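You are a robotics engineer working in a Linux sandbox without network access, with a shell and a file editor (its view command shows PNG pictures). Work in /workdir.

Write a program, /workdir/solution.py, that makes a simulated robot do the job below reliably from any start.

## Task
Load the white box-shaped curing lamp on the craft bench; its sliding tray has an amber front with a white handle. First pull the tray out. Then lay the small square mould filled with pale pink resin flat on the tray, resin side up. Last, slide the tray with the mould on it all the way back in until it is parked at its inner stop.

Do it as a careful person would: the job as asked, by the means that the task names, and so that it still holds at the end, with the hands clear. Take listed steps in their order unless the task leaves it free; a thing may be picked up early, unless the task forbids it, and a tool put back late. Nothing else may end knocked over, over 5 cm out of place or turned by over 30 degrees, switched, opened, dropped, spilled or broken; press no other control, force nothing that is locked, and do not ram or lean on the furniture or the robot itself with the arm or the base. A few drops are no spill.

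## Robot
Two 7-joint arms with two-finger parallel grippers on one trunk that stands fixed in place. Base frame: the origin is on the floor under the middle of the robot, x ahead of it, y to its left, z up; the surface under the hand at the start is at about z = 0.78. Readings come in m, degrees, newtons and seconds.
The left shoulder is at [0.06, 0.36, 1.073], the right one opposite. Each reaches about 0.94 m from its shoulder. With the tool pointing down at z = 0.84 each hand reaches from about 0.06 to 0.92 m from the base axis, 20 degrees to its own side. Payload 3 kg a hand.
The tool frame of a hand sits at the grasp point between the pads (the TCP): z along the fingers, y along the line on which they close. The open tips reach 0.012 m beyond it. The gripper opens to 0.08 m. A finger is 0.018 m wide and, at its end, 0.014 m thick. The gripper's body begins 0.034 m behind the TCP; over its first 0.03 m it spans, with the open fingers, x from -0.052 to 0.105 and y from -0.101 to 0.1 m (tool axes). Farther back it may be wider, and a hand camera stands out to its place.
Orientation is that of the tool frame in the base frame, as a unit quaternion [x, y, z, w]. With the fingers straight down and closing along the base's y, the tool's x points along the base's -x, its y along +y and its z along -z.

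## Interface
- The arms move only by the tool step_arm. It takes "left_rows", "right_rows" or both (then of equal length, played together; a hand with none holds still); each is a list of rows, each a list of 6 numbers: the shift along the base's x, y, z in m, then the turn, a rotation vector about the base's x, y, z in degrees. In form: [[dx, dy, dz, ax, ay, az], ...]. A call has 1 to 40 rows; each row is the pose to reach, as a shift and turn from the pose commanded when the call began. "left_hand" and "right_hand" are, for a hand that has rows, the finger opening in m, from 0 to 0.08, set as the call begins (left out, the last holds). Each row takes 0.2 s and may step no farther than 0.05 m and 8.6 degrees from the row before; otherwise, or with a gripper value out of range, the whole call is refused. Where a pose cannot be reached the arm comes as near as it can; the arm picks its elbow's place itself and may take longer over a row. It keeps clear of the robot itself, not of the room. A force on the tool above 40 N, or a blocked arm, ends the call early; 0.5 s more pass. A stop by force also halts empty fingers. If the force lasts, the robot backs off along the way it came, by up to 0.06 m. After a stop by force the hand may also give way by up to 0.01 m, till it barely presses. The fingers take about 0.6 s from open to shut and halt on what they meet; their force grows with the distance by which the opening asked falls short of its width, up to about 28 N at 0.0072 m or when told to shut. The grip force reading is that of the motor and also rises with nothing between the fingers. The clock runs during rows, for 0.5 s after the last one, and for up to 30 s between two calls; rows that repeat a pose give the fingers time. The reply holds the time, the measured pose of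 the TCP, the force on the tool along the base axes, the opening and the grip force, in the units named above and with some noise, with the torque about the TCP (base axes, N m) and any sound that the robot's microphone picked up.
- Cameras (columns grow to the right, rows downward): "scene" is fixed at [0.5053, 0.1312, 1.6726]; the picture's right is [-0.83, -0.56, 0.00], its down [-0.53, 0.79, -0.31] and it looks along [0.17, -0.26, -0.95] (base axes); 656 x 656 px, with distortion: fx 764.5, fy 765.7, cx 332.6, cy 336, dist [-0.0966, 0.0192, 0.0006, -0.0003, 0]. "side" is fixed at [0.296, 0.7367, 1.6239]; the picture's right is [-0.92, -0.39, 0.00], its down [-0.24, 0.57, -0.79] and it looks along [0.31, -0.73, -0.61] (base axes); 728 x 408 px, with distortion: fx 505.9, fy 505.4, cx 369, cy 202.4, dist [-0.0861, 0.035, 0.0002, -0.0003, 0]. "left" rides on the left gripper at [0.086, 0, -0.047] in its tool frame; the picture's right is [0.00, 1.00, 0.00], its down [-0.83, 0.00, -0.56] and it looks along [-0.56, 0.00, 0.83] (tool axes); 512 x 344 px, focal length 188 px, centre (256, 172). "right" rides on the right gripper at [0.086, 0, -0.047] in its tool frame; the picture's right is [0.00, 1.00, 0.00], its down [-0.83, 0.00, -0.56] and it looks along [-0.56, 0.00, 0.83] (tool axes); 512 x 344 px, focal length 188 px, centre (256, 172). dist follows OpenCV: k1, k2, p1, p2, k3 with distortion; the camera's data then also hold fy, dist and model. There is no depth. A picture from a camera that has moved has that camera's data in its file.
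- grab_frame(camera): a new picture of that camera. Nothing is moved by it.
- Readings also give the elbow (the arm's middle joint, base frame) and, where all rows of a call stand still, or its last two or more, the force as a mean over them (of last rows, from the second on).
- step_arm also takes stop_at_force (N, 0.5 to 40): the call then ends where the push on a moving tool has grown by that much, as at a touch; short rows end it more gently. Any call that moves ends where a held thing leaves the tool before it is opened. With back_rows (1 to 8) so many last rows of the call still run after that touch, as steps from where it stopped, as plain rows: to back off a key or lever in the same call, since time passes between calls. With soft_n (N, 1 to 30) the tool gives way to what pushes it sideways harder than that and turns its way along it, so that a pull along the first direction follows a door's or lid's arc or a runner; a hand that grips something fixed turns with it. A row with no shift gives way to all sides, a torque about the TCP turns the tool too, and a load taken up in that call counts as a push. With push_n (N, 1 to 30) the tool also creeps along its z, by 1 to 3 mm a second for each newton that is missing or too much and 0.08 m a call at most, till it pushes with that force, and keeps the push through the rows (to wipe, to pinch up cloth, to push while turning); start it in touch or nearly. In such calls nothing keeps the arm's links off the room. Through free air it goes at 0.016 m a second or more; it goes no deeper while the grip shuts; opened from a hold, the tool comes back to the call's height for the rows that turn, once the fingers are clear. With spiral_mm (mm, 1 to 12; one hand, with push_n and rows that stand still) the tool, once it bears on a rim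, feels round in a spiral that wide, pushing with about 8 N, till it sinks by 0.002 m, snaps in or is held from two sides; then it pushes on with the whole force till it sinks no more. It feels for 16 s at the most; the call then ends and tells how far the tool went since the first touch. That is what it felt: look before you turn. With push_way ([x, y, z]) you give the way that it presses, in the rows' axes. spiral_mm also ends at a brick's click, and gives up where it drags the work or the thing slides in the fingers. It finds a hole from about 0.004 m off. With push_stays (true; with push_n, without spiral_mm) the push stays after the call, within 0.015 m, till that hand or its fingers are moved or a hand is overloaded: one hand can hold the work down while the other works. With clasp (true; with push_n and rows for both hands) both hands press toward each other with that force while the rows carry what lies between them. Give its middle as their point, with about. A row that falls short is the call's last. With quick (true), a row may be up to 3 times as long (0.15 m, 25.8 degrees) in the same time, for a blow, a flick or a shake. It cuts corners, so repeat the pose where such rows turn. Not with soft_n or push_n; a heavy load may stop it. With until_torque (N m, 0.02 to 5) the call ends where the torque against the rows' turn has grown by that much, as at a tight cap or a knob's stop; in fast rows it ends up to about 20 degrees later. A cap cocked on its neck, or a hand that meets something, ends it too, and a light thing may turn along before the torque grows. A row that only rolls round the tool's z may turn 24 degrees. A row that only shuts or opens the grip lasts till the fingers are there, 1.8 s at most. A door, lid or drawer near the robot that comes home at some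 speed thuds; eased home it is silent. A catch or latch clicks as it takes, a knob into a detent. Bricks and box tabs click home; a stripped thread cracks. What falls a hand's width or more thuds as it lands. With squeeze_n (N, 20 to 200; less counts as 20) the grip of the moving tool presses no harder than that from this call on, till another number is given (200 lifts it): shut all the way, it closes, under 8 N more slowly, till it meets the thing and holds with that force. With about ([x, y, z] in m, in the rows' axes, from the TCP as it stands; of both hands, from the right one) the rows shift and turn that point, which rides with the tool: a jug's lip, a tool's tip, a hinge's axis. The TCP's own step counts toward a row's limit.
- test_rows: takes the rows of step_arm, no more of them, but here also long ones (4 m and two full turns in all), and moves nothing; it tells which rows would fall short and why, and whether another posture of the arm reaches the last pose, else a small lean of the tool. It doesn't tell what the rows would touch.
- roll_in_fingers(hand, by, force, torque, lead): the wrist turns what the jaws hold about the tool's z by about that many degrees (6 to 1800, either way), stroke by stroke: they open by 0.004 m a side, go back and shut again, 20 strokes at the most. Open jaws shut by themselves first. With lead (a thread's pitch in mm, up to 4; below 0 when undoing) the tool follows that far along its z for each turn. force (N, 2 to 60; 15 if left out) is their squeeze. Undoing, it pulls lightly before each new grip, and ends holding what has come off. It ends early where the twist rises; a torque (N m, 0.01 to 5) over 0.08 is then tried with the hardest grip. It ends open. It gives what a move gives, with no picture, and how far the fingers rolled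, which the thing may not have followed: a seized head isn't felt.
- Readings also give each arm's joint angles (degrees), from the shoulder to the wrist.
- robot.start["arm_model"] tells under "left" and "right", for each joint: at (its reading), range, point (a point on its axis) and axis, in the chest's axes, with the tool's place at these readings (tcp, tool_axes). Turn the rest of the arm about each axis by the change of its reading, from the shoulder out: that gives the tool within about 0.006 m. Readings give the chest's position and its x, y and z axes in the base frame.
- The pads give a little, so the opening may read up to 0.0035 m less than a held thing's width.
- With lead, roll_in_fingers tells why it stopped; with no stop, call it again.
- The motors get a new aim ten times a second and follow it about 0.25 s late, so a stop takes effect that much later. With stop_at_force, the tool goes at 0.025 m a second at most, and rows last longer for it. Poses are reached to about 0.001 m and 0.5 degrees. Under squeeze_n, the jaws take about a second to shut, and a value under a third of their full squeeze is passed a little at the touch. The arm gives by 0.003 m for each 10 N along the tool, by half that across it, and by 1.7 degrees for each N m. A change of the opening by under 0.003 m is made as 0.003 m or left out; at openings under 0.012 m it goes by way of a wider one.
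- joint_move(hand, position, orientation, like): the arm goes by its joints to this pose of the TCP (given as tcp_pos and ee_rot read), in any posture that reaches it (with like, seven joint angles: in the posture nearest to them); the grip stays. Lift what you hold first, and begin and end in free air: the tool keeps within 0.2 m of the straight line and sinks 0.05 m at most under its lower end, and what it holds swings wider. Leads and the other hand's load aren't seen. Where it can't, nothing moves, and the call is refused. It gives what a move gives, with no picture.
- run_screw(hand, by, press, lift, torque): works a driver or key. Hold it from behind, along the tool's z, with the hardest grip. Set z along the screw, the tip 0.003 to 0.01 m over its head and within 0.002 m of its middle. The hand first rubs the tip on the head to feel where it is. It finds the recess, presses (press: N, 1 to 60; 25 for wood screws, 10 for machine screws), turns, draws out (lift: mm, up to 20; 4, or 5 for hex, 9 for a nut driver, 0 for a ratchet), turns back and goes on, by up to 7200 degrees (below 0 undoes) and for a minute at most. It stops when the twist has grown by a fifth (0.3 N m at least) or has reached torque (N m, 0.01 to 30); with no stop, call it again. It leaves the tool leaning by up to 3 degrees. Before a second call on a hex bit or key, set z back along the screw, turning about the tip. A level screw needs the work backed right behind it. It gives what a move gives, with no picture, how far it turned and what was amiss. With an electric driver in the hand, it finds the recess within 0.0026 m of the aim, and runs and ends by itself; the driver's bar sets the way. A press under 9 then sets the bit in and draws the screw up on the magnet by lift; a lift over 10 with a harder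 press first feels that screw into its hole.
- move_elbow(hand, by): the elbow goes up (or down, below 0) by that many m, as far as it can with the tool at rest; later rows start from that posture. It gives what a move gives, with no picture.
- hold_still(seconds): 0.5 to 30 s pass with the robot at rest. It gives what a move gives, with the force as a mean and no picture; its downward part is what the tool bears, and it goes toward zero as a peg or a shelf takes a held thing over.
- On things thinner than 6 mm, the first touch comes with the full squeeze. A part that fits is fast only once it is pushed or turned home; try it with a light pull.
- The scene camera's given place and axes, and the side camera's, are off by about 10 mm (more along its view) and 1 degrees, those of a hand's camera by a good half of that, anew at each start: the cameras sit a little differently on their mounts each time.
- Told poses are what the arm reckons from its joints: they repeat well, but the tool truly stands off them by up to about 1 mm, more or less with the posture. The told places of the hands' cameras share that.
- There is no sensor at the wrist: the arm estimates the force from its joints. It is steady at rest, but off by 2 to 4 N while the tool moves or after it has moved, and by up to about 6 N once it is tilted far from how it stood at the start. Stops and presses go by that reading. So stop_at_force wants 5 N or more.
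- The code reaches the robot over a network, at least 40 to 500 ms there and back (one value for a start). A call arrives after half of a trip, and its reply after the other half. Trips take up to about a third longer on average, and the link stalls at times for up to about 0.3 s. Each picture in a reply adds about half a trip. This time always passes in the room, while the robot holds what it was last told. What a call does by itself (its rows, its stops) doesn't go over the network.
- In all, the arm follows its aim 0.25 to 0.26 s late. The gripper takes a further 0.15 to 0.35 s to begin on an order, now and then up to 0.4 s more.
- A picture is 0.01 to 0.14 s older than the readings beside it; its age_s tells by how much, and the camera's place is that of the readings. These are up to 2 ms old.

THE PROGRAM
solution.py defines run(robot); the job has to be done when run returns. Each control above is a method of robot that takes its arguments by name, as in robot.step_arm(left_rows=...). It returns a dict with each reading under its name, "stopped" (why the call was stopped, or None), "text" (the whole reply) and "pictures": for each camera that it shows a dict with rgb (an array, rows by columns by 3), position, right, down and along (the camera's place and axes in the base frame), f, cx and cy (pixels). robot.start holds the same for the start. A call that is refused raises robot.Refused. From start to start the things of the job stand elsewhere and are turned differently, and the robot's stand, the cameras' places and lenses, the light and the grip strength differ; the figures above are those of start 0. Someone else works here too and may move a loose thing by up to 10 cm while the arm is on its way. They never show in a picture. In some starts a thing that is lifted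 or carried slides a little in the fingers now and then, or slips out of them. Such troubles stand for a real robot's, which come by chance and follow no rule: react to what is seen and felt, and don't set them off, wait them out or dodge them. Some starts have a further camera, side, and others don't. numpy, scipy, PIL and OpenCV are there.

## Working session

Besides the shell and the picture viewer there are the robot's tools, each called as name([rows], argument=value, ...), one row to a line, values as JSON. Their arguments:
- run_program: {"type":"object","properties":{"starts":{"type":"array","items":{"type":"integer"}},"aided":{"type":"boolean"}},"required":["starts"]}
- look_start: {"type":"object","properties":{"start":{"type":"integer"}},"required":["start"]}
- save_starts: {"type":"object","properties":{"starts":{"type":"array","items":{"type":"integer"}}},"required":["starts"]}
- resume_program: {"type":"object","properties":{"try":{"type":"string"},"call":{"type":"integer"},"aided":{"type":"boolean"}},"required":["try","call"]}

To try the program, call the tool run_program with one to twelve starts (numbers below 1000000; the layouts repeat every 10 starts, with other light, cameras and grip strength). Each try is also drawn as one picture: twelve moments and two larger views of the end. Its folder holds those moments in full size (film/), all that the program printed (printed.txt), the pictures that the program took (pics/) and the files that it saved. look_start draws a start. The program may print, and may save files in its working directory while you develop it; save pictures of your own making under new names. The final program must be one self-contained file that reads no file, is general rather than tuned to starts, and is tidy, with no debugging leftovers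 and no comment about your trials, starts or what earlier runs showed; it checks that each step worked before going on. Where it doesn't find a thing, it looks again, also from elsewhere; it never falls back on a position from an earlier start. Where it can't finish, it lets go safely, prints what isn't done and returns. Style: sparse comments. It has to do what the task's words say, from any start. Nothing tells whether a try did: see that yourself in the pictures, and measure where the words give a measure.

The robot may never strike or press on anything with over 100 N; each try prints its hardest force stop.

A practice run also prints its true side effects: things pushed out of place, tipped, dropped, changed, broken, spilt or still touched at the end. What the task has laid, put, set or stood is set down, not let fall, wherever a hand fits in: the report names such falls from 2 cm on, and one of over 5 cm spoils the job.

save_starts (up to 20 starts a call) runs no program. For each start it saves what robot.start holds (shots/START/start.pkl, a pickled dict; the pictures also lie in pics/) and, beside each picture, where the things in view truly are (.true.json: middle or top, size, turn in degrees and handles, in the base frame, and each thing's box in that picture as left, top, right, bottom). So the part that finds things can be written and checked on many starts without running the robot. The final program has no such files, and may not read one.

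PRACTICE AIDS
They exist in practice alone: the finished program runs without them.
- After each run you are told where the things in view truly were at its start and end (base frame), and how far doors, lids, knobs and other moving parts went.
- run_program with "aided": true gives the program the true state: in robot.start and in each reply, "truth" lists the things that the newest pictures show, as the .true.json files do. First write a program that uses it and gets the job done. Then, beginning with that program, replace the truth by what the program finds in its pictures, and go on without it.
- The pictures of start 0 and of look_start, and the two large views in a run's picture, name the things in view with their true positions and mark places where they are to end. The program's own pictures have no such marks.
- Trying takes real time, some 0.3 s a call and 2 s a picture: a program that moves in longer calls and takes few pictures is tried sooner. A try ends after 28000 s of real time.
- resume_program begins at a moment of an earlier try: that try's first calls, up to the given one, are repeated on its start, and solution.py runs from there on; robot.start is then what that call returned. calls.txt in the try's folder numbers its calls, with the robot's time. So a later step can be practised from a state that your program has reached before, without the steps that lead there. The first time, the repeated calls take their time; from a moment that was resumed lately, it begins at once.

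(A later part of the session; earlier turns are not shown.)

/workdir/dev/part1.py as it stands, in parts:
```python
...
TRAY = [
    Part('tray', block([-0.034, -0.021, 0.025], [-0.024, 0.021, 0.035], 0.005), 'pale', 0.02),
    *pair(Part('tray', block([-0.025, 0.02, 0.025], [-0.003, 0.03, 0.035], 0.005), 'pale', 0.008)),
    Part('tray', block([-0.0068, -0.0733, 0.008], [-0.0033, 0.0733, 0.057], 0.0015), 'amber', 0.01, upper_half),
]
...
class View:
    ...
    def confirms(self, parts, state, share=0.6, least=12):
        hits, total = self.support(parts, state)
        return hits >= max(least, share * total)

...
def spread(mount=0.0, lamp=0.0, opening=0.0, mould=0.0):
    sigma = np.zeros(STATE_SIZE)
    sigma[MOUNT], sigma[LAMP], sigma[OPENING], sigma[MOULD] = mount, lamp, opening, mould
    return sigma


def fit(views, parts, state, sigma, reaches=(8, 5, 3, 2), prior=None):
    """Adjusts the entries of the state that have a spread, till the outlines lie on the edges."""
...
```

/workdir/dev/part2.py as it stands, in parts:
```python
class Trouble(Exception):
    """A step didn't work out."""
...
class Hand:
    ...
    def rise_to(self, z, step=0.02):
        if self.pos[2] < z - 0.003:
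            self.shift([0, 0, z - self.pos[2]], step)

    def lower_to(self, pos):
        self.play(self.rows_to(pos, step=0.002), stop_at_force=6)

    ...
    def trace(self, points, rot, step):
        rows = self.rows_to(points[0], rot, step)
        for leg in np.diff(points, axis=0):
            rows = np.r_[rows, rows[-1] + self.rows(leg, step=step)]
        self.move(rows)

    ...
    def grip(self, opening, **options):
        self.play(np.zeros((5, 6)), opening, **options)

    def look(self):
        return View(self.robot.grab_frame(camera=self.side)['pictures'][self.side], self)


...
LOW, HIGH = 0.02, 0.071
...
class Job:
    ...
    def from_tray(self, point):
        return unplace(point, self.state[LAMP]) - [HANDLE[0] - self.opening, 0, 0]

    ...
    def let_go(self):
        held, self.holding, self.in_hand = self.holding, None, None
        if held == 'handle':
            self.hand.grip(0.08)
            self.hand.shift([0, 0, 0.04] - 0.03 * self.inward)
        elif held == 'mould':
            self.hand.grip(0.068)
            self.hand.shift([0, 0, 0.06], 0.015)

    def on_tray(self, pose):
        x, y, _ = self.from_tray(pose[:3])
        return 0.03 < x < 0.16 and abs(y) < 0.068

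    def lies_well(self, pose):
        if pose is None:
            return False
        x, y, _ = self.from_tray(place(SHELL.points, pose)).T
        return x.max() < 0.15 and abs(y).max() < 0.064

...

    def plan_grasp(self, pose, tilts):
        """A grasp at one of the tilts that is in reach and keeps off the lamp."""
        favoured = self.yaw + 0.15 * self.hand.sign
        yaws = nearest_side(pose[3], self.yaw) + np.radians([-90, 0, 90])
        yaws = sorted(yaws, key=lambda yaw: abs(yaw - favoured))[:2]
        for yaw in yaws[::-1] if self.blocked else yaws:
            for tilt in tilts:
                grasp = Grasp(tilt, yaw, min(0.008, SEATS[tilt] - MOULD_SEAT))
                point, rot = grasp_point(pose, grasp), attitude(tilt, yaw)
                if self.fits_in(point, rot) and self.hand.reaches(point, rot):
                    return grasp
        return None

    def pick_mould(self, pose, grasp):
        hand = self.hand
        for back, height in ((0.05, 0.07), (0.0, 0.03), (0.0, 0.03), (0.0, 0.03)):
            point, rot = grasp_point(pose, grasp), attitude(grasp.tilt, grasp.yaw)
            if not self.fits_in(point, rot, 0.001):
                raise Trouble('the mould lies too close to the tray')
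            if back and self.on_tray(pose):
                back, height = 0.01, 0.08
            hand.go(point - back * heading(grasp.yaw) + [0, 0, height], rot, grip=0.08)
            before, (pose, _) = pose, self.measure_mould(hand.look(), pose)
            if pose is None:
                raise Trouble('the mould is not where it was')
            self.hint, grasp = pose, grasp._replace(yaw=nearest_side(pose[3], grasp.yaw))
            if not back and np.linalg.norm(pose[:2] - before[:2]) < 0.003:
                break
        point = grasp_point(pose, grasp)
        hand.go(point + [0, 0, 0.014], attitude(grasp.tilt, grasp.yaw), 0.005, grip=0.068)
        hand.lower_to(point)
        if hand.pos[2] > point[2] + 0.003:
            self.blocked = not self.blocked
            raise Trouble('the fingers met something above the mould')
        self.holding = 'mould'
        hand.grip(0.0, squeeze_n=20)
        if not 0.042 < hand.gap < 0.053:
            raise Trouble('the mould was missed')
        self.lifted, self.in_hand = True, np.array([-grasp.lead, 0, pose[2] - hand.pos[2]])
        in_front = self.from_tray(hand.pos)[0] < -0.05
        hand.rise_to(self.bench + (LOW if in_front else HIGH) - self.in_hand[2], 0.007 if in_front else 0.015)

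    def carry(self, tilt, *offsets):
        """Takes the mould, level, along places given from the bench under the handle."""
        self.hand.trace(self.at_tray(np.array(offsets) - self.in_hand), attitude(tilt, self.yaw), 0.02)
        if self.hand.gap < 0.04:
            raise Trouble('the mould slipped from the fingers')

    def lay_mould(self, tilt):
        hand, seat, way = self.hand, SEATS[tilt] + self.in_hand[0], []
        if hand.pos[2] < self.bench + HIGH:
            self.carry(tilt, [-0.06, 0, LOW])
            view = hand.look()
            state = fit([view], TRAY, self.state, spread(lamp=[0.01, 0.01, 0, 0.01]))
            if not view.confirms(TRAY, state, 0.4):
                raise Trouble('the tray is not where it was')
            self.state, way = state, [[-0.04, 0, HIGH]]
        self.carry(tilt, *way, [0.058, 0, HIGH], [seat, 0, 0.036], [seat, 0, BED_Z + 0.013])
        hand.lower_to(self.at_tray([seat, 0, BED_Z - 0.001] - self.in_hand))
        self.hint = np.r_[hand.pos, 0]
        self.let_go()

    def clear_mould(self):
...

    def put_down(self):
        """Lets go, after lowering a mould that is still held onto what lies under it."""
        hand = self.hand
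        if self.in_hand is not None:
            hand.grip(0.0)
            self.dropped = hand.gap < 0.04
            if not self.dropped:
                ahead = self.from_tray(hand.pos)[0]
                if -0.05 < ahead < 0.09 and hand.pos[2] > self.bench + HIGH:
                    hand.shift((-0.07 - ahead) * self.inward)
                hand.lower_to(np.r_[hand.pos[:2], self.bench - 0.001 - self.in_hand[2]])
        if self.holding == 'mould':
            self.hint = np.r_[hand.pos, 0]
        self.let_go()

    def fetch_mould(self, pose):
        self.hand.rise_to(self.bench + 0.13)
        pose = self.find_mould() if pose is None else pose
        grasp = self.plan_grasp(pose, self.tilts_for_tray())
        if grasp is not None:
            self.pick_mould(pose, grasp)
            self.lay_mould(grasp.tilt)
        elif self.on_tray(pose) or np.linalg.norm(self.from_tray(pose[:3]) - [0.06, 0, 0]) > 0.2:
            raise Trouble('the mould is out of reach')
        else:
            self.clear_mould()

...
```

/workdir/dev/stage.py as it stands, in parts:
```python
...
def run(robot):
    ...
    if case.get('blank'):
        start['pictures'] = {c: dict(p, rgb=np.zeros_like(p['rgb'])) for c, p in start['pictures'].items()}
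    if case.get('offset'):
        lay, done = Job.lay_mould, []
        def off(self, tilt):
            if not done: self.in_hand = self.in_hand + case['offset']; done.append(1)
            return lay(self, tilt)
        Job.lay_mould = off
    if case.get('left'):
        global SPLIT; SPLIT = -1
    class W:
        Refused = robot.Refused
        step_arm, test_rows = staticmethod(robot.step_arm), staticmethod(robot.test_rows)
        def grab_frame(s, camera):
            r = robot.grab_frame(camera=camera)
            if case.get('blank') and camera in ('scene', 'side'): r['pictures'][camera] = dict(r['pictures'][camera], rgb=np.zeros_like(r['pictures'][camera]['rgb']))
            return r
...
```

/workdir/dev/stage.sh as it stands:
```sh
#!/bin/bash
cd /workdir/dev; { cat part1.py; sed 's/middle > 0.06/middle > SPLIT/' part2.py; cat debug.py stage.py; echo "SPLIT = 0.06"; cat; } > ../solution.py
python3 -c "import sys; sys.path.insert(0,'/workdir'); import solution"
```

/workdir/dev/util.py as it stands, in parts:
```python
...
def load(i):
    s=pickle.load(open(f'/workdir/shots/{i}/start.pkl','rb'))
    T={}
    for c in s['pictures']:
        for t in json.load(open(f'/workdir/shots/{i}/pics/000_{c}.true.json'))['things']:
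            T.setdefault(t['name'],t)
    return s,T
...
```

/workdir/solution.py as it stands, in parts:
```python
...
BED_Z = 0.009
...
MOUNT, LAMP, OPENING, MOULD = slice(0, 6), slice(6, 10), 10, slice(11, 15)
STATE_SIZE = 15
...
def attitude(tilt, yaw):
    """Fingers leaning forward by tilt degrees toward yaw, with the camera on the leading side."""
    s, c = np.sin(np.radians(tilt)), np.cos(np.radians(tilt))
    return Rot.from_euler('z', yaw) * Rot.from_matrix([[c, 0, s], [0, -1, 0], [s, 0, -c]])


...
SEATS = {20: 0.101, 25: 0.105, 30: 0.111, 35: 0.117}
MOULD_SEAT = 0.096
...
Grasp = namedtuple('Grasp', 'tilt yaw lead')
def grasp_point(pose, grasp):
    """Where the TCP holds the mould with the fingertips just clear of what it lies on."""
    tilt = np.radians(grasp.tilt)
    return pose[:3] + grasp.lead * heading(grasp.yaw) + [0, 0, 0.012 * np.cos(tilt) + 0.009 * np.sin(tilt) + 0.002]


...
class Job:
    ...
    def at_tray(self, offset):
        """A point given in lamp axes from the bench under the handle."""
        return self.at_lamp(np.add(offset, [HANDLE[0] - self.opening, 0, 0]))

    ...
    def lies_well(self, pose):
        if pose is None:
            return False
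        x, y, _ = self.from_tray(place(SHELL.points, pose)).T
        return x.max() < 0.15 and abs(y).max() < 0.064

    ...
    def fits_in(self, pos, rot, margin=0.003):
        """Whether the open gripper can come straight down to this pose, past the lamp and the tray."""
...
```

View /tmp/s.png

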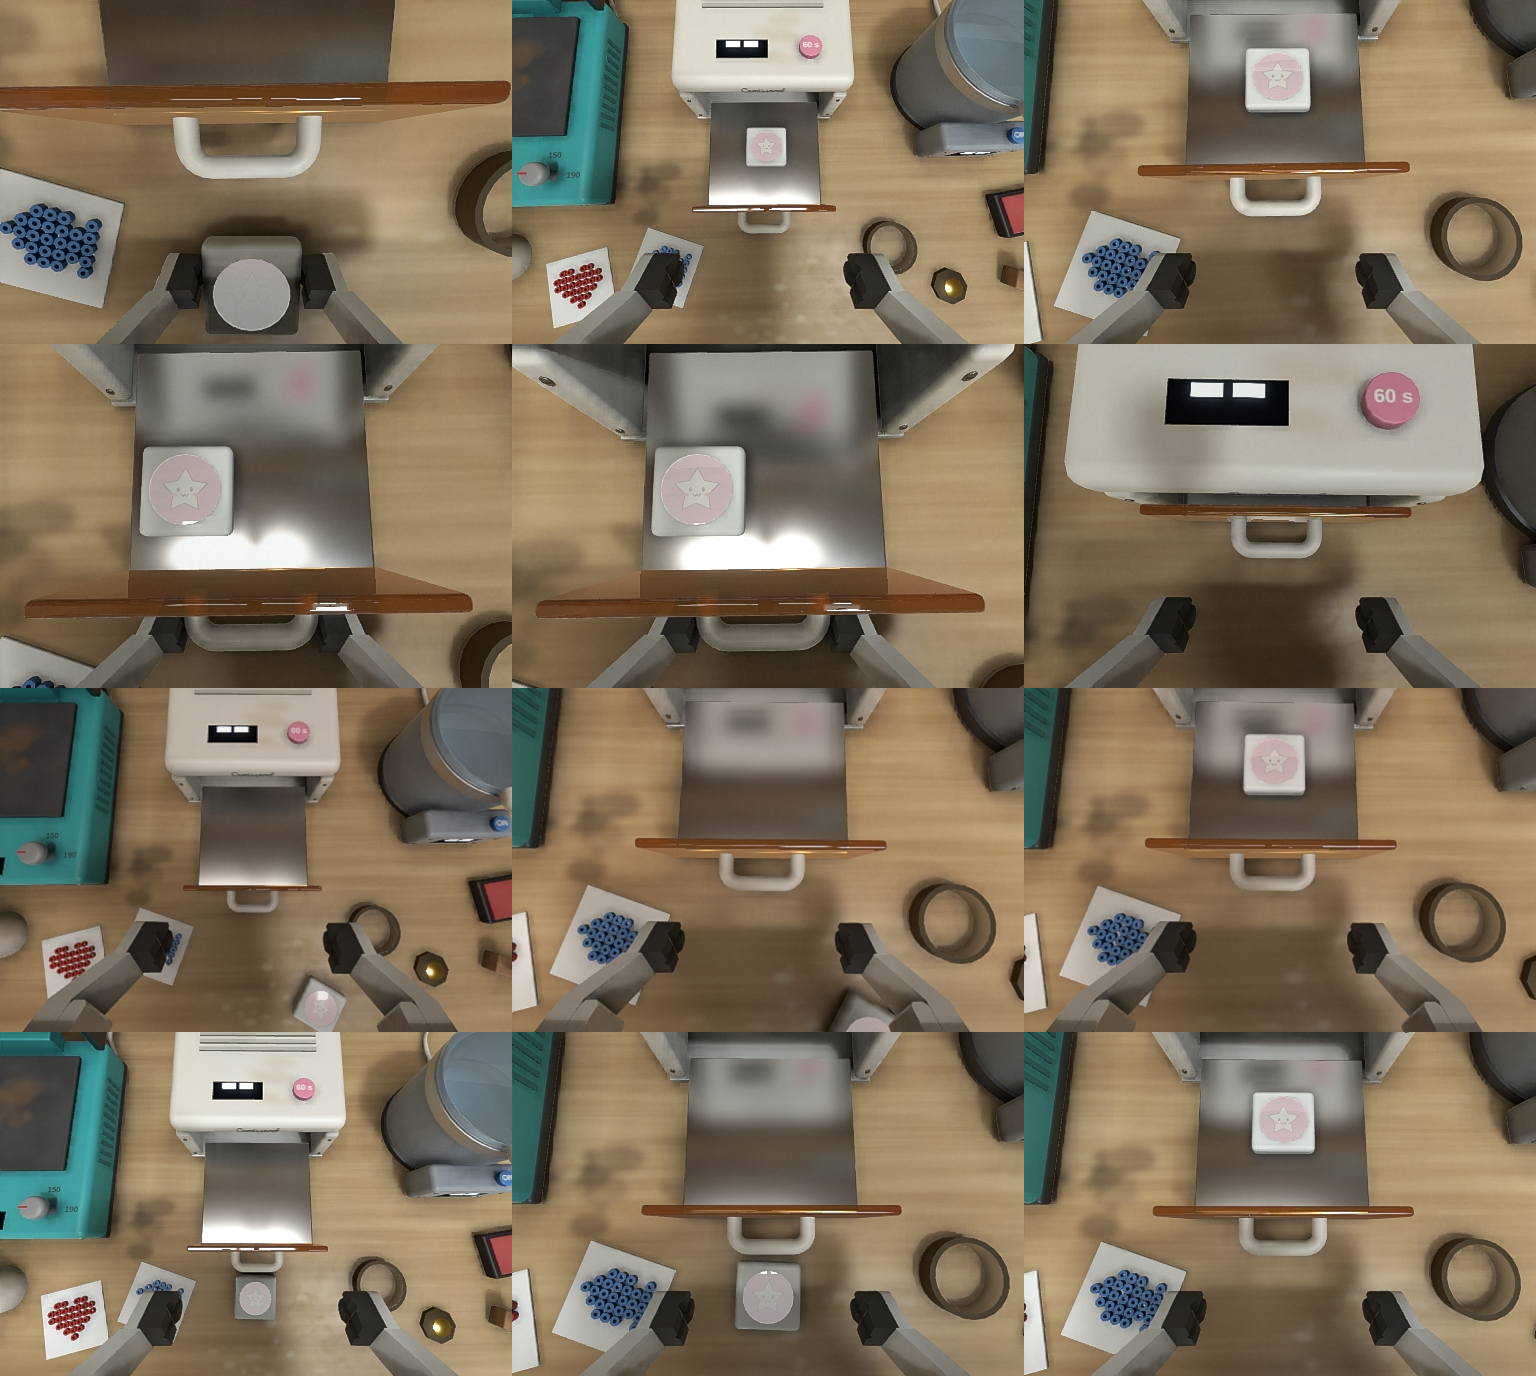

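```bash
cd /workdir && ls shots | head -3; python3 - <<'E'
import json,glob
seen={}
for f in glob.glob('/workdir/shots/*/**/*.true.json',recursive=True):
    d=json.load(open(f)); d=d if isinstance(d,list) else next(v for v in d.values() if isinstance(v,list))
    for t in d:
        if ('tray' in t['name'] or 'mould' in t['name'] or t['name']=='uv lamp') and t['name'] not in seen: seen[t['name']]=t
for t in seen.values(): print(t)
import sys; sys.path.insert(0,'/workdir')
from solution import *
class J(Job):
    def __init__(s): s.state=np.zeros(STATE_SIZE); s.state[LAMP]=[0.86,0,0.78,0]; s.state[OPENING]=0.112
j=J()
print('cols y=0,.02,.03,.04,.05,.06 ; W lies well, G graspable')
for x in np.arange(0.05,0.15,0.007):
    row=[]
    for y in (0,.02,.03,.04,.05,.06):
        pose=np.r_[j.at_tray([x,y,BED_Z]),0]
        g=[t for t in SEATS if j.fits_in(grasp_point(pose,Grasp(t,0,min(0.008,SEATS[t]-MOULD_SEAT))),attitude(t,0))]
        row.append(('W' if j.lies_well(pose) else '-')+('G' if g else '-'))
    print('%.3f'%x,row)
for t in (10,15,20,25,30,35):
    print(t,[round(x,3) for x in np.arange(0.06,0.14,0.002) if j.fits_in(grasp_point(np.r_[j.at_tray([x,0.045,BED_Z]),0],Grasp(t,0,0)),attitude(t,0))])
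E
```

```text
0
1
10
{'name': 'curing tray', 'centre': [0.894, -0.05, 0.797], 'handles': [[0.831, -0.05, 0.81]], 'moves': 'slides', 'axis': [-1.0, 0.0, 0.0], 'now': 0.0, 'shut_open': [0.0, 0.115], 'box': [146, 206, 201, 274]}
{'name': 'filled resin mould', 'centre': [0.46, -0.019, 0.785], 'size': [0.05, 0.05, 0.011], 'yaw': 148.0, 'tilt': 0, 'foot_top_z': [0.78, 0.791], 'box': [372, 275, 412, 305]}
{'name': 'curing tray bed', 'top': [0.915, -0.05, 0.789], 'size': [0.13, 0.1], 'yaw': -90.0}
cols y=0,.02,.03,.04,.05,.06 ; W lies well, G graspable
0.050 ['W-', 'W-', 'W-', '--', '--', '--']
0.057 ['W-', 'W-', 'W-', '--', '--', '--']
0.064 ['W-', 'W-', 'W-', '--', '--', '--']
0.071 ['W-', 'W-', 'W-', '--', '--', '--']
0.078 ['W-', 'W-', 'W-', '--', '--', '--']
0.085 ['W-', 'W-', 'W-', '--', '--', '--']
0.092 ['WG', 'WG', 'WG', '-G', '-G', '-G']
0.099 ['WG', 'WG', 'WG', '-G', '-G', '-G']
0.106 ['WG', 'WG', 'WG', '-G', '-G', '-G']
0.113 ['WG', 'WG', 'WG', '-G', '-G', '-G']
0.120 ['W-', 'W-', 'W-', '--', '--', '--']
0.127 ['--', '--', '--', '--', '--', '--']
0.134 ['--', '--', '--', '--', '--', '--']
0.141 ['--', '--', '--', '--', '--', '--']
0.148 ['--', '--', '--', '--', '--', '--']
10 []
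15 [np.float64(0.092), np.float64(0.094), np.float64(0.096), np.float64(0.098), np.float64(0.1), np.float64(0.102), np.float64(0.104), np.float64(0.106), np.float64(0.108), np.float64(0.11), np.float64(0.112), np.float64(0.114), np.float64(0.116)]
20 [np.float64(0.098), np.float64(0.1), np.float64(0.102), np.float64(0.104), np.float64(0.106), np.float64(0.108), np.float64(0.11), np.float64(0.112), np.float64(0.114), np.float64(0.116), np.float64(0.118), np.float64(0.12)]
25 [np.float64(0.102), np.float64(0.104), np.float64(0.106), np.float64(0.108), np.float64(0.11), np.float64(0.112), np.float64(0.114), np.float64(0.116), np.float64(0.118), np.float64(0.12), np.float64(0.122), np.float64(0.124)]
30 [np.float64(0.108), np.float64(0.11), np.float64(0.112), np.float64(0.114), np.float64(0.116), np.float64(0.118), np.float64(0.12), np.float64(0.122), np.float64(0.124)]
35 [np.float64(0.116), np.float64(0.118), np.float64(0.12), np.float64(0.122)]
```

```bash
cd /workdir/dev && cp part2.py part2_v6.py && python3 - <<'E'
s=open('part2.py').read()
def rep(a,b):
    global s
    assert s.count(a)==1,(a,s.count(a))
    s=s.replace(a,b)
rep("abs(y).max() < 0.064","abs(y).max() < 0.0665")
rep("""    def plan_grasp(self, pose, tilts):
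""","""    def lead_for(self, pose, tilt):
        \"\"\"How far beyond its middle the fingers take the mould.\"\"\"
        if self.on_tray(pose):
            return np.clip(SEATS[tilt] - self.from_tray(pose[:3])[0], -0.01, 0.021)
        return min(SEATS[tilt] - MOULD_SEAT, 0.008)

    def plan_grasp(self, pose, tilts):
""")
rep("Grasp(tilt, yaw, min(0.008, SEATS[tilt] - MOULD_SEAT))","Grasp(tilt, yaw, self.lead_for(pose, tilt))")
rep("""        in_front = self.from_tray(hand.pos)[0] < -0.05
        hand.rise_to(self.bench + (LOW if in_front else HIGH) - self.in_hand[2], 0.007 if in_front else 0.015)
""","""        low = self.on_tray(hand.pos) or self.from_tray(hand.pos)[0] < -0.05
        hand.rise_to(self.bench + (LOW if low else HIGH) - self.in_hand[2], 0.007 if low else 0.015)
""")
i,j=s.index("    def lay_mould(self, tilt):"),s.index("        hand.lower_to(self.at_tray([seat, 0, BED_Z - 0.001]")
s=s[:i]+'''    def approach_tray(self, tilt):
        """Brings the mould up to the handle, low over the bench, and measures the tray from there."""
        self.carry(tilt, [-0.06, 0, LOW])
        view = self.hand.look()
        state = fit([view], TRAY, self.state, spread(lamp=[0.01, 0.01, 0, 0.01]))
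        if not view.confirms(TRAY, state, 0.4):
            raise Trouble('the tray is not where it was')
        self.state = state

    def lay_mould(self, tilt):
        hand, seat, way = self.hand, SEATS[tilt] + self.in_hand[0], []
        if not self.on_tray(hand.pos):
            if hand.pos[2] < self.bench + HIGH:
                self.approach_tray(tilt)
                way.append([-0.04, 0, HIGH])
            way += [[0.058, 0, HIGH], [seat, 0, 0.036]]
        self.carry(tilt, *way, [seat, 0, BED_Z + 0.013])
'''+s[j:]
open('part2.py','w').write(s)
t=open('stage.py').read()
t=t.replace("    if case.get('left'):","""    if 'lead' in case:
        lf = Job.lead_for
        Job.lead_for = lambda self, pose, tilt: lf(self, pose, tilt) if self.on_tray(pose) else case['lead']
    if case.get('left'):""")
open('stage.py','w').write(t)
E
cd .. && dev/stage.sh <<'E'
CASES=[(0.625,-0.04,dict(lead=0.021,offset=[0,-0.048,0])),(0.463,-0.143,dict(lead=-0.014,offset=[0,0.047,0]))]
E
```

```text
(no output)
```

run_program(starts=[30,34], aided=true)

```text
start 30: the program ran to its end; ended at 129 s after 183 calls; force stops 0; side effects: filled resin mould was let fall 4 cm into its place; picture: runs/037_start30/film.png
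truly, at the start (base frame, m): curing tray middle [0.944, -0.05, 0.797], slid to 0.0 (shut 0.0, open 0.115); filled resin mould middle [0.625, -0.04, 0.785], turned -98.0 degrees; curing tray bed top [0.965, -0.05, 0.789], turned -90.0 degrees; rubber stamp middle [0.695, -0.36, 0.812], turned -112.0 degrees; heart bead board middle [0.702, 0.175, 0.783], turned -76.0 degrees; brooch middle [0.692, -0.27, 0.785], turned -90.0 degrees; label roll middle [0.688, 0.32, 0.805], turned -90.0 degrees; label roll middle [0.738, 0.268, 0.805], turned -90.0 degrees; fish bead board middle [0.722, 0.075, 0.783], turned -109.0 degrees; heat press heat dial middle [0.832, 0.176, 0.838], turned to 0.0 degrees (shut 0.0, open 180.0); bangle middle [0.74, -0.2, 0.786], turned -90.0 degrees; spent label roll middle [0.698, 0.388, 0.805], turned -90.0 degrees; ink pad middle [0.78, -0.38, 0.787], turned -81.0 degrees; order card middle [0.74, -0.5, 0.78], turned -90.0 degrees; heat press switch middle [0.824, 0.315, 0.83], turned to -0.0 degrees (shut 0.0, open 20.0); ultrasonic cleaner start button middle [0.864, -0.328, 0.828], slid to -0.0 (shut 0.0, open 0.002)
truly, at the end (base frame, m): curing tray middle [0.835, -0.049, 0.797], slid to 0.1104 (shut 0.0, open 0.115); filled resin mould middle [0.849, -0.001, 0.794], turned -87.0 degrees; curing tray bed top [0.856, -0.049, 0.789], turned -90.0 degrees; fish bead board middle [0.722, 0.075, 0.783], turned -109.0 degrees; bangle middle [0.74, -0.2, 0.786], turned -90.0 degrees; brooch middle [0.692, -0.27, 0.785], turned -90.0 degrees; heart bead board middle [0.702, 0.175, 0.783], turned -76.0 degrees; heat press heat dial middle [0.832, 0.176, 0.838], turned to 0.0 degrees (shut 0.0, open 180.0); uv lamp start button middle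 [0.946, -0.094, 0.865], slid to -0.0 (shut 0.0, open 0.002); rubber stamp middle [0.695, -0.36, 0.812], turned -112.0 degrees; spent label roll middle [0.698, 0.388, 0.805], turned -90.0 degrees; label roll middle [0.688, 0.32, 0.805], turned -90.0 degrees; label roll middle [0.738, 0.268, 0.805], turned -90.0 degrees; pin back middle [0.71, 0.475, 0.786], turned -90.0 degrees; ultrasonic cleaner start button middle [0.864, -0.328, 0.828], slid to -0.0 (shut 0.0, open 0.002); uv lamp middle [0.986, -0.05, 0.822], turned -90.0 degrees
truly, parts that move: curing tray slides from 0 (shut) to 115 (open) mm: 0 at the start, 0 to 111.3 on the way, 110.4 at the end; heat press heat dial turns from 0 (shut) to 180 (open) degrees: 0 at the start, 0 to 0 on the way, 0 at the end; heat press switch turns from 0 (shut) to 20 (open) degrees: -0 at the start, -0 to -0 on the way, -0 at the end; ultrasonic cleaner start button slides from 0 (shut) to 2 (open) mm: -0 at the start, -0 to -0 on the way, -0 at the end; calculator clear key slides from 0 (shut) to 2 (open) mm: -0 at the start, -0 to -0 on the way, -0 at the end; calculator one key slides from 0 (shut) to 2 (open) mm: -0 at the start, -0 to -0 on the way, -0 at the end; calculator zero key slides from 0 (shut) to 2 (open) mm: -0 at the start, -0 to -0 on the way, -0 at the end; press lever turns from 0 (shut) to 32 (open) degrees: -0 at the start, -0 to -0 on the way, -0 at the end
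case {'lead': 0.021, 'offset': [0, -0.048, 0]}
Setback: the mould is out of reach
Setback: the mould is out of reach
Setback: the mould is out of reach
Setback: the mould is out of reach
Setback: the mould is out of reach
Setback: the mould is out of reach
Setback: the mould is out of reach
Setback: the mould is out of reach
Setback: the mould is out of reach
Setback: the mould is out of reach
Setback: the mould is out of reach
Setback: the mould is out of reach
Setback: the mould is out of reach
Setback: the mould is out of reach
Not done: lay the mould on the tray; slide the tray back in.

start 34: the program ran to its end; ended at 142 s after 101 calls; force stops 0; side effects: none; picture: runs/037_start34/film.png
truly, at the start (base frame, m): curing tray middle [0.894, -0.05, 0.797], slid to 0.0 (shut 0.0, open 0.115); filled resin mould middle [0.463, -0.143, 0.785], turned -78.0 degrees; curing tray bed top [0.915, -0.05, 0.789], turned -90.0 degrees; label roll middle [0.688, 0.268, 0.805], turned -90.0 degrees; heat press heat dial middle [0.782, 0.176, 0.838], turned to 0.0 degrees (shut 0.0, open 180.0); brooch middle [0.642, -0.27, 0.785], turned -90.0 degrees; label roll middle [0.638, 0.32, 0.805], turned -90.0 degrees; heart bead board middle [0.652, 0.175, 0.783], turned -76.0 degrees; heat press switch middle [0.774, 0.315, 0.83], turned to -0.0 degrees (shut 0.0, open 20.0); rubber stamp middle [0.645, -0.36, 0.812], turned -112.0 degrees; bangle middle [0.69, -0.2, 0.786], turned -90.0 degrees; spent label roll middle [0.648, 0.388, 0.805], turned -90.0 degrees; fish bead board middle [0.672, 0.075, 0.783], turned -109.0 degrees; heat press middle [0.883, 0.24, 0.821], turned -90.0 degrees; ink pad middle [0.73, -0.38, 0.787], turned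 -81.0 degrees; pin back middle [0.66, 0.475, 0.786], turned -90.0 degrees
truly, at the end (base frame, m): curing tray middle [0.893, -0.05, 0.797], slid to 0.0 (shut 0.0, open 0.115); filled resin mould middle [0.948, -0.036, 0.794], turned -95.0 degrees; curing tray bed top [0.914, -0.05, 0.789], turned -91.0 degrees; fish bead board middle [0.672, 0.075, 0.783], turned -109.0 degrees; uv lamp start button middle [0.894, -0.095, 0.865], slid to -0.0 (shut 0.0, open 0.002); bangle middle [0.69, -0.2, 0.786], turned -90.0 degrees; heat press heat dial middle [0.782, 0.176, 0.838], turned to 0.0 degrees (shut 0.0, open 180.0); heart bead board middle [0.652, 0.175, 0.783], turned -76.0 degrees; uv lamp middle [0.934, -0.05, 0.822], turned -91.0 degrees; brooch middle [0.642, -0.27, 0.785], turned -90.0 degrees; spent label roll middle [0.648, 0.388, 0.805], turned -90.0 degrees; ultrasonic cleaner start button middle [0.814, -0.328, 0.828], slid to -0.0 (shut 0.0, open 0.002); ultrasonic cleaner lid middle [0.894, -0.3, 0.869], turned to -0.0 degrees (shut 0.0, open 100.0); label roll middle [0.638, 0.32, 0.805], turned -90.0 degrees; label roll middle [0.688, 0.268, 0.805], turned -90.0 degrees; rubber stamp middle [0.645, -0.36, 0.812], turned -112.0 degrees
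truly, parts that move: curing tray slides from 0 (shut) to 115 (open) mm: 0 at the start, 0 to 115 on the way, 0 at the end; heat press heat dial turns from 0 (shut) to 180 (open) degrees: 0 at the start, 0 to 0 on the way, 0 at the end; heat press switch turns from 0 (shut) to 20 (open) degrees: -0 at the start, -0 to -0 on the way, -0 at the end; ultrasonic cleaner start button slides from 0 (shut) to 2 (open) mm: -0 at the start, -0 to -0 on the way, -0 at the end; press lever turns from 0 (shut) to 32 (open) degrees: -0 at the start, -0 to -0 on the way, -0 at the end; ultrasonic cleaner lid turns from 0 (shut) to 100 (open) degrees: -0 at the start, -0 to -0 on the way, -0 at the end; uv lamp start button slides from 0 (shut) to 2 (open) mm: -0 at the start, -0 to -0 on the way, -0 at the end
case {'lead': -0.014, 'offset': [0, 0.047, 0]}
Setback: the mould is not where it was
Done.
```

```bash
cd /workdir && for s in 30 34; do echo == $s; grep -nE "plan_grasp|carry|lower_to|pick_mould |grip|mould_on_tray|TROUBLE|test " runs/037_start$s/log.txt | sed -E 's/ T[0-9.-]+ \[.*L\[[^]]*\] [-0-9.]+ t[0-9]+//; s/np.float64//g' | cut -c1-170 | head -$((s==30?26:50)); done
```

```text
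== 30
13:18.3 grip [0.8833, -0.0495, 0.8148] F [1.2, -1.1, -2.4] g 0.0587 M[0.625, -0.04, 0.785] -98.0 t0 
35:38.0 grip [0.7739, -0.049, 0.8146] F [0.7, 0.0, -0.7] g 0.0796 M[0.625, -0.04, 0.785] -98.0 t0 
45:  test every row is in reach
49:  test right hand would fall short: row 9 (row 9: the arm is stretc
50:  test right hand would fall short: row 9 (row 9: the arm is stretc
51:  test every row is in reach
52:  test every row is in reach
53:  test every row is in reach
54:  > plan_grasp Grasp(tilt=30, yaw=(-0.14118818979139336), lead=0.021)
55:47.6 pick_mould [0.5938, -0.0351, 0.8681] F [1.3, -0.8, -1.1] g 0.0796 M[0.625, -0.04, 0.785] -98.0 t0 
56:  shot 12 pick_mould right
58:48.7 pick_mould [0.6448, -0.0425, 0.8261] F [0.9, -0.5, -0.6] g 0.0796 M[0.625, -0.04, 0.785] -98.0 t0 
59:  shot 13 pick_mould right
61:50.0 pick_mould [0.6459, -0.0428, 0.8115] F [1.8, -0.2, -2.1] g 0.0676 M[0.625, -0.04, 0.785] -98.0 t0 
62:52.2 lower_to [0.6448, -0.0419, 0.7972] F [0.1, -0.4, -0.9] g 0.0676 M[0.625, -0.04, 0.785] -98.0 t0 
63:54.5 grip [0.6448, -0.0418, 0.7973] F [0.0, -0.5, -0.7] g 0.0465 M[0.625, -0.039, 0.786] -98.0 t0 
65:57.3 carry [0.7337, -0.0015, 0.8169] F [-1.0, 0.8, -0.6] g 0.0465 M[0.713, -0.001, 0.805] -90.0 t0 
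67:60.0 carry [0.8689, 0.0007, 0.8498] F [0.8, -0.7, -0.2] g 0.0465 M[0.849, 0.0, 0.838] -90.0 t0 
68:61.5 lower_to [0.8692, -0.0011, 0.8419] F [1.4, -0.8, 0.5] g 0.0465 M[0.849, -0.001, 0.83] -90.0 t0 
69:63.5 grip [0.8692, -0.0011, 0.8419] F [1.4, -0.6, 0.9] g 0.0683 M[0.849, -0.001, 0.794] -87.0 t0 
78:  > mould_on_tray [ 0.8493 -0.0009  0.7894  0.0696]
80:  test right hand would fall short: row 5 (row 5: the arm is stretc
81:  test right hand would fall short: row 5 (row 5: the arm is stretc
82:  test every row is in reach
83:  test every row is in reach
84:  > plan_grasp 
== 34
13:22.3 grip [0.8351, -0.051, 0.8145] F [2.1, 0.5, 0.3] g 0.0589 M[0.463, -0.143, 0.785] -78.0 t0 
41:49.6 grip [0.7218, -0.0509, 0.8149] F [1.5, 1.0, 0.5] g 0.0797 M[0.463, -0.143, 0.785] -78.0 t0 
51:  test every row is in reach
55:  test every row is in reach
56:  test every row is in reach
57:  test every row is in reach
58:  test every row is in reach
59:  test every row is in reach
60:  > plan_grasp Grasp(tilt=20, yaw=(0.20841279964303394), lead=-0.014)
61:62.3 pick_mould [0.4006, -0.1573, 0.8672] F [0.7, 0.8, 0.0] g 0.0797 M[0.463, -0.143, 0.785] -78.0 t0 
62:  shot 14 pick_mould right
64:63.8 pick_mould [0.4493, -0.1461, 0.8254] F [1.5, 0.8, -0.3] g 0.0797 M[0.463, -0.143, 0.785] -78.0 t0 
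65:  shot 15 pick_mould right
67:65.8 pick_mould [0.4502, -0.1467, 0.8115] F [2.2, 1.3, 1.5] g 0.0677 M[0.463, -0.143, 0.785] -78.0 t0 
68:68.1 lower_to [0.4494, -0.1465, 0.7958] F [2.5, 1.2, -0.2] g 0.0677 M[0.463, -0.143, 0.785] -78.0 t0 
69:71.0 grip [0.4493, -0.1464, 0.7959] F [2.7, 1.0, -0.4] g 0.0463 M[0.463, -0.143, 0.786] -78.0 t0 
71:75.3 carry [0.6442, -0.0967, 0.816] F [0.8, 0.7, -0.8] g 0.0463 M[0.658, -0.096, 0.806] -90.0 t0 
73:79.0 carry [0.8195, -0.098, 0.818] F [1.6, 0.1, -0.3] g 0.0463 M[0.834, -0.097, 0.808] -90.0 t0 
74:81.4 lower_to [0.8192, -0.0981, 0.8051] F [1.7, 0.9, 1.8] g 0.0463 M[0.833, -0.098, 0.795] -90.0 t0 
75:83.5 grip [0.8195, -0.0973, 0.8037] F [1.6, 0.9, -0.4] g 0.0682 M[0.834, -0.098, 0.794] -90.0 t0 
85:  > mould_on_tray [ 0.8345 -0.0985  0.789  -0.0016]
87:  test every row is in reach
88:  test every row is in reach
89:  test every row is in reach
90:  test every row is in reach
91:  test every row is in reach
92:  > plan_grasp Grasp(tilt=20, yaw=(-0.0016046529110812502), lead=(-0.01))
93:94.7 pick_mould [0.814, -0.0974, 0.8853] F [1.0, 0.7, 0.5] g 0.0799 M[0.834, -0.098, 0.794] -90.0 t0 
94:  shot 19 pick_mould right
96:96.2 pick_mould [0.8249, -0.0981, 0.8361] F [2.0, 1.4, 0.6] g 0.0799 M[0.836, -0.043, 0.794] -94.0 t0 
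97:  shot 20 pick_mould right
107:  > mould_on_tray [ 0.8367 -0.0365  0.789  -0.0618]
109:106.1 grip [0.7218, -0.0501, 0.8142] F [-0.5, 2.6, -0.5] g 0.0587 M[0.836, -0.035, 0.794] -94.0 t0 
113:  > mould_on_tray [ 0.8483 -0.0362  0.789  -0.0718]
131:134.0 grip [0.8339, -0.0501, 0.815] F [1.6, 0.7, 0.6] g 0.0797 M[0.948, -0.036, 0.794] -95.0 t0 
136:138.5 grip [0.8025, -0.0495, 0.8507] F [2.0, 0.2, 0.3] g 0.0797 M[0.948, -0.036, 0.794] -95.0 t0 
```

```bash
cd /workdir/dev && python3 - <<'E'
s=open('part2.py').read()
def rep(a,b):
    global s
    assert s.count(a)==1,(a,s.count(a))
    s=s.replace(a,b)
rep("""        hand.lower_to(self.at_tray([seat, 0, BED_Z - 0.001] - self.in_hand))
        self.hint = np.r_[hand.pos, 0]
        self.let_go()
""","""        if not self.lower_mould(self.at_tray([seat, 0, BED_Z - 0.001] - self.in_hand)):
            raise Trouble('the mould did not come down on the tray')
        self.let_go()
""")
rep("""    def lay_mould(self, tilt):
""","""    def lower_mould(self, pos):
        for _ in range(2):
            self.hand.lower_to(pos)
            if self.hand.pos[2] < pos[2] + 0.008:
                return True
        return False

    def lay_mould(self, tilt):
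""")
rep("""        elif held == 'mould':
            self.hand.grip(0.068)
""","""        elif held == 'mould':
            self.hint = self.hand.pos
            self.hand.grip(0.068)
""")
i,j=s.index("    def put_down(self):"),s.index("    def fetch_mould(self, pose):")
s=s[:i]+'''    def put_down(self):
        """Lets go, after setting a mould that is still held on the bench, clear of the tray."""
        hand = self.hand
        if self.in_hand is not None:
            hand.grip(0.0)
            self.dropped = hand.gap < 0.04
            if not self.dropped:
                x, y, _ = self.from_tray(hand.pos) + self.in_hand
                if x > -0.05:
                    hand.rise_to(self.bench + 0.036 - self.in_hand[2])
                    way = np.array([[min(x, 0.058), y, HIGH], [-0.08, 0, HIGH]])
                    hand.trace(self.at_tray(way - self.in_hand), None, 0.02)
                self.lower_mould(np.r_[hand.pos[:2], self.bench - 0.001 - self.in_hand[2]])
        self.let_go()

'''+s[j:]
open('part2.py','w').write(s)
E
grep -n "hint" part2.py; sed -n '/^def run/,$p' part2.py
```

```text
141:        self.hint = None
202:            self.hint = max(moulds, key=lambda found: found[0])[1]
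203:            middle = (middle + self.hint[1]) / 2
370:            self.hint = self.hand.pos
419:            if self.hint is not None:
420:                yield np.r_[self.hint[:2] - 0.05 * self.inward[:2], self.bench + 0.17]
436:                    self.hint = pose
485:            self.hint, grasp = pose, grasp._replace(yaw=nearest_side(pose[3], grasp.yaw))
def run(robot):
    job = Job(robot)
    for _ in range(16):
        if not job.attempt(job.advance):
            job.attempt(job.put_down)
        if job.parked or job.stalls > 5:
            break
    job.attempt(job.withdraw)
    left = job.steps_left()
    print('Not done: ' + '; '.join(left) + '.' if left else 'Done.')
```

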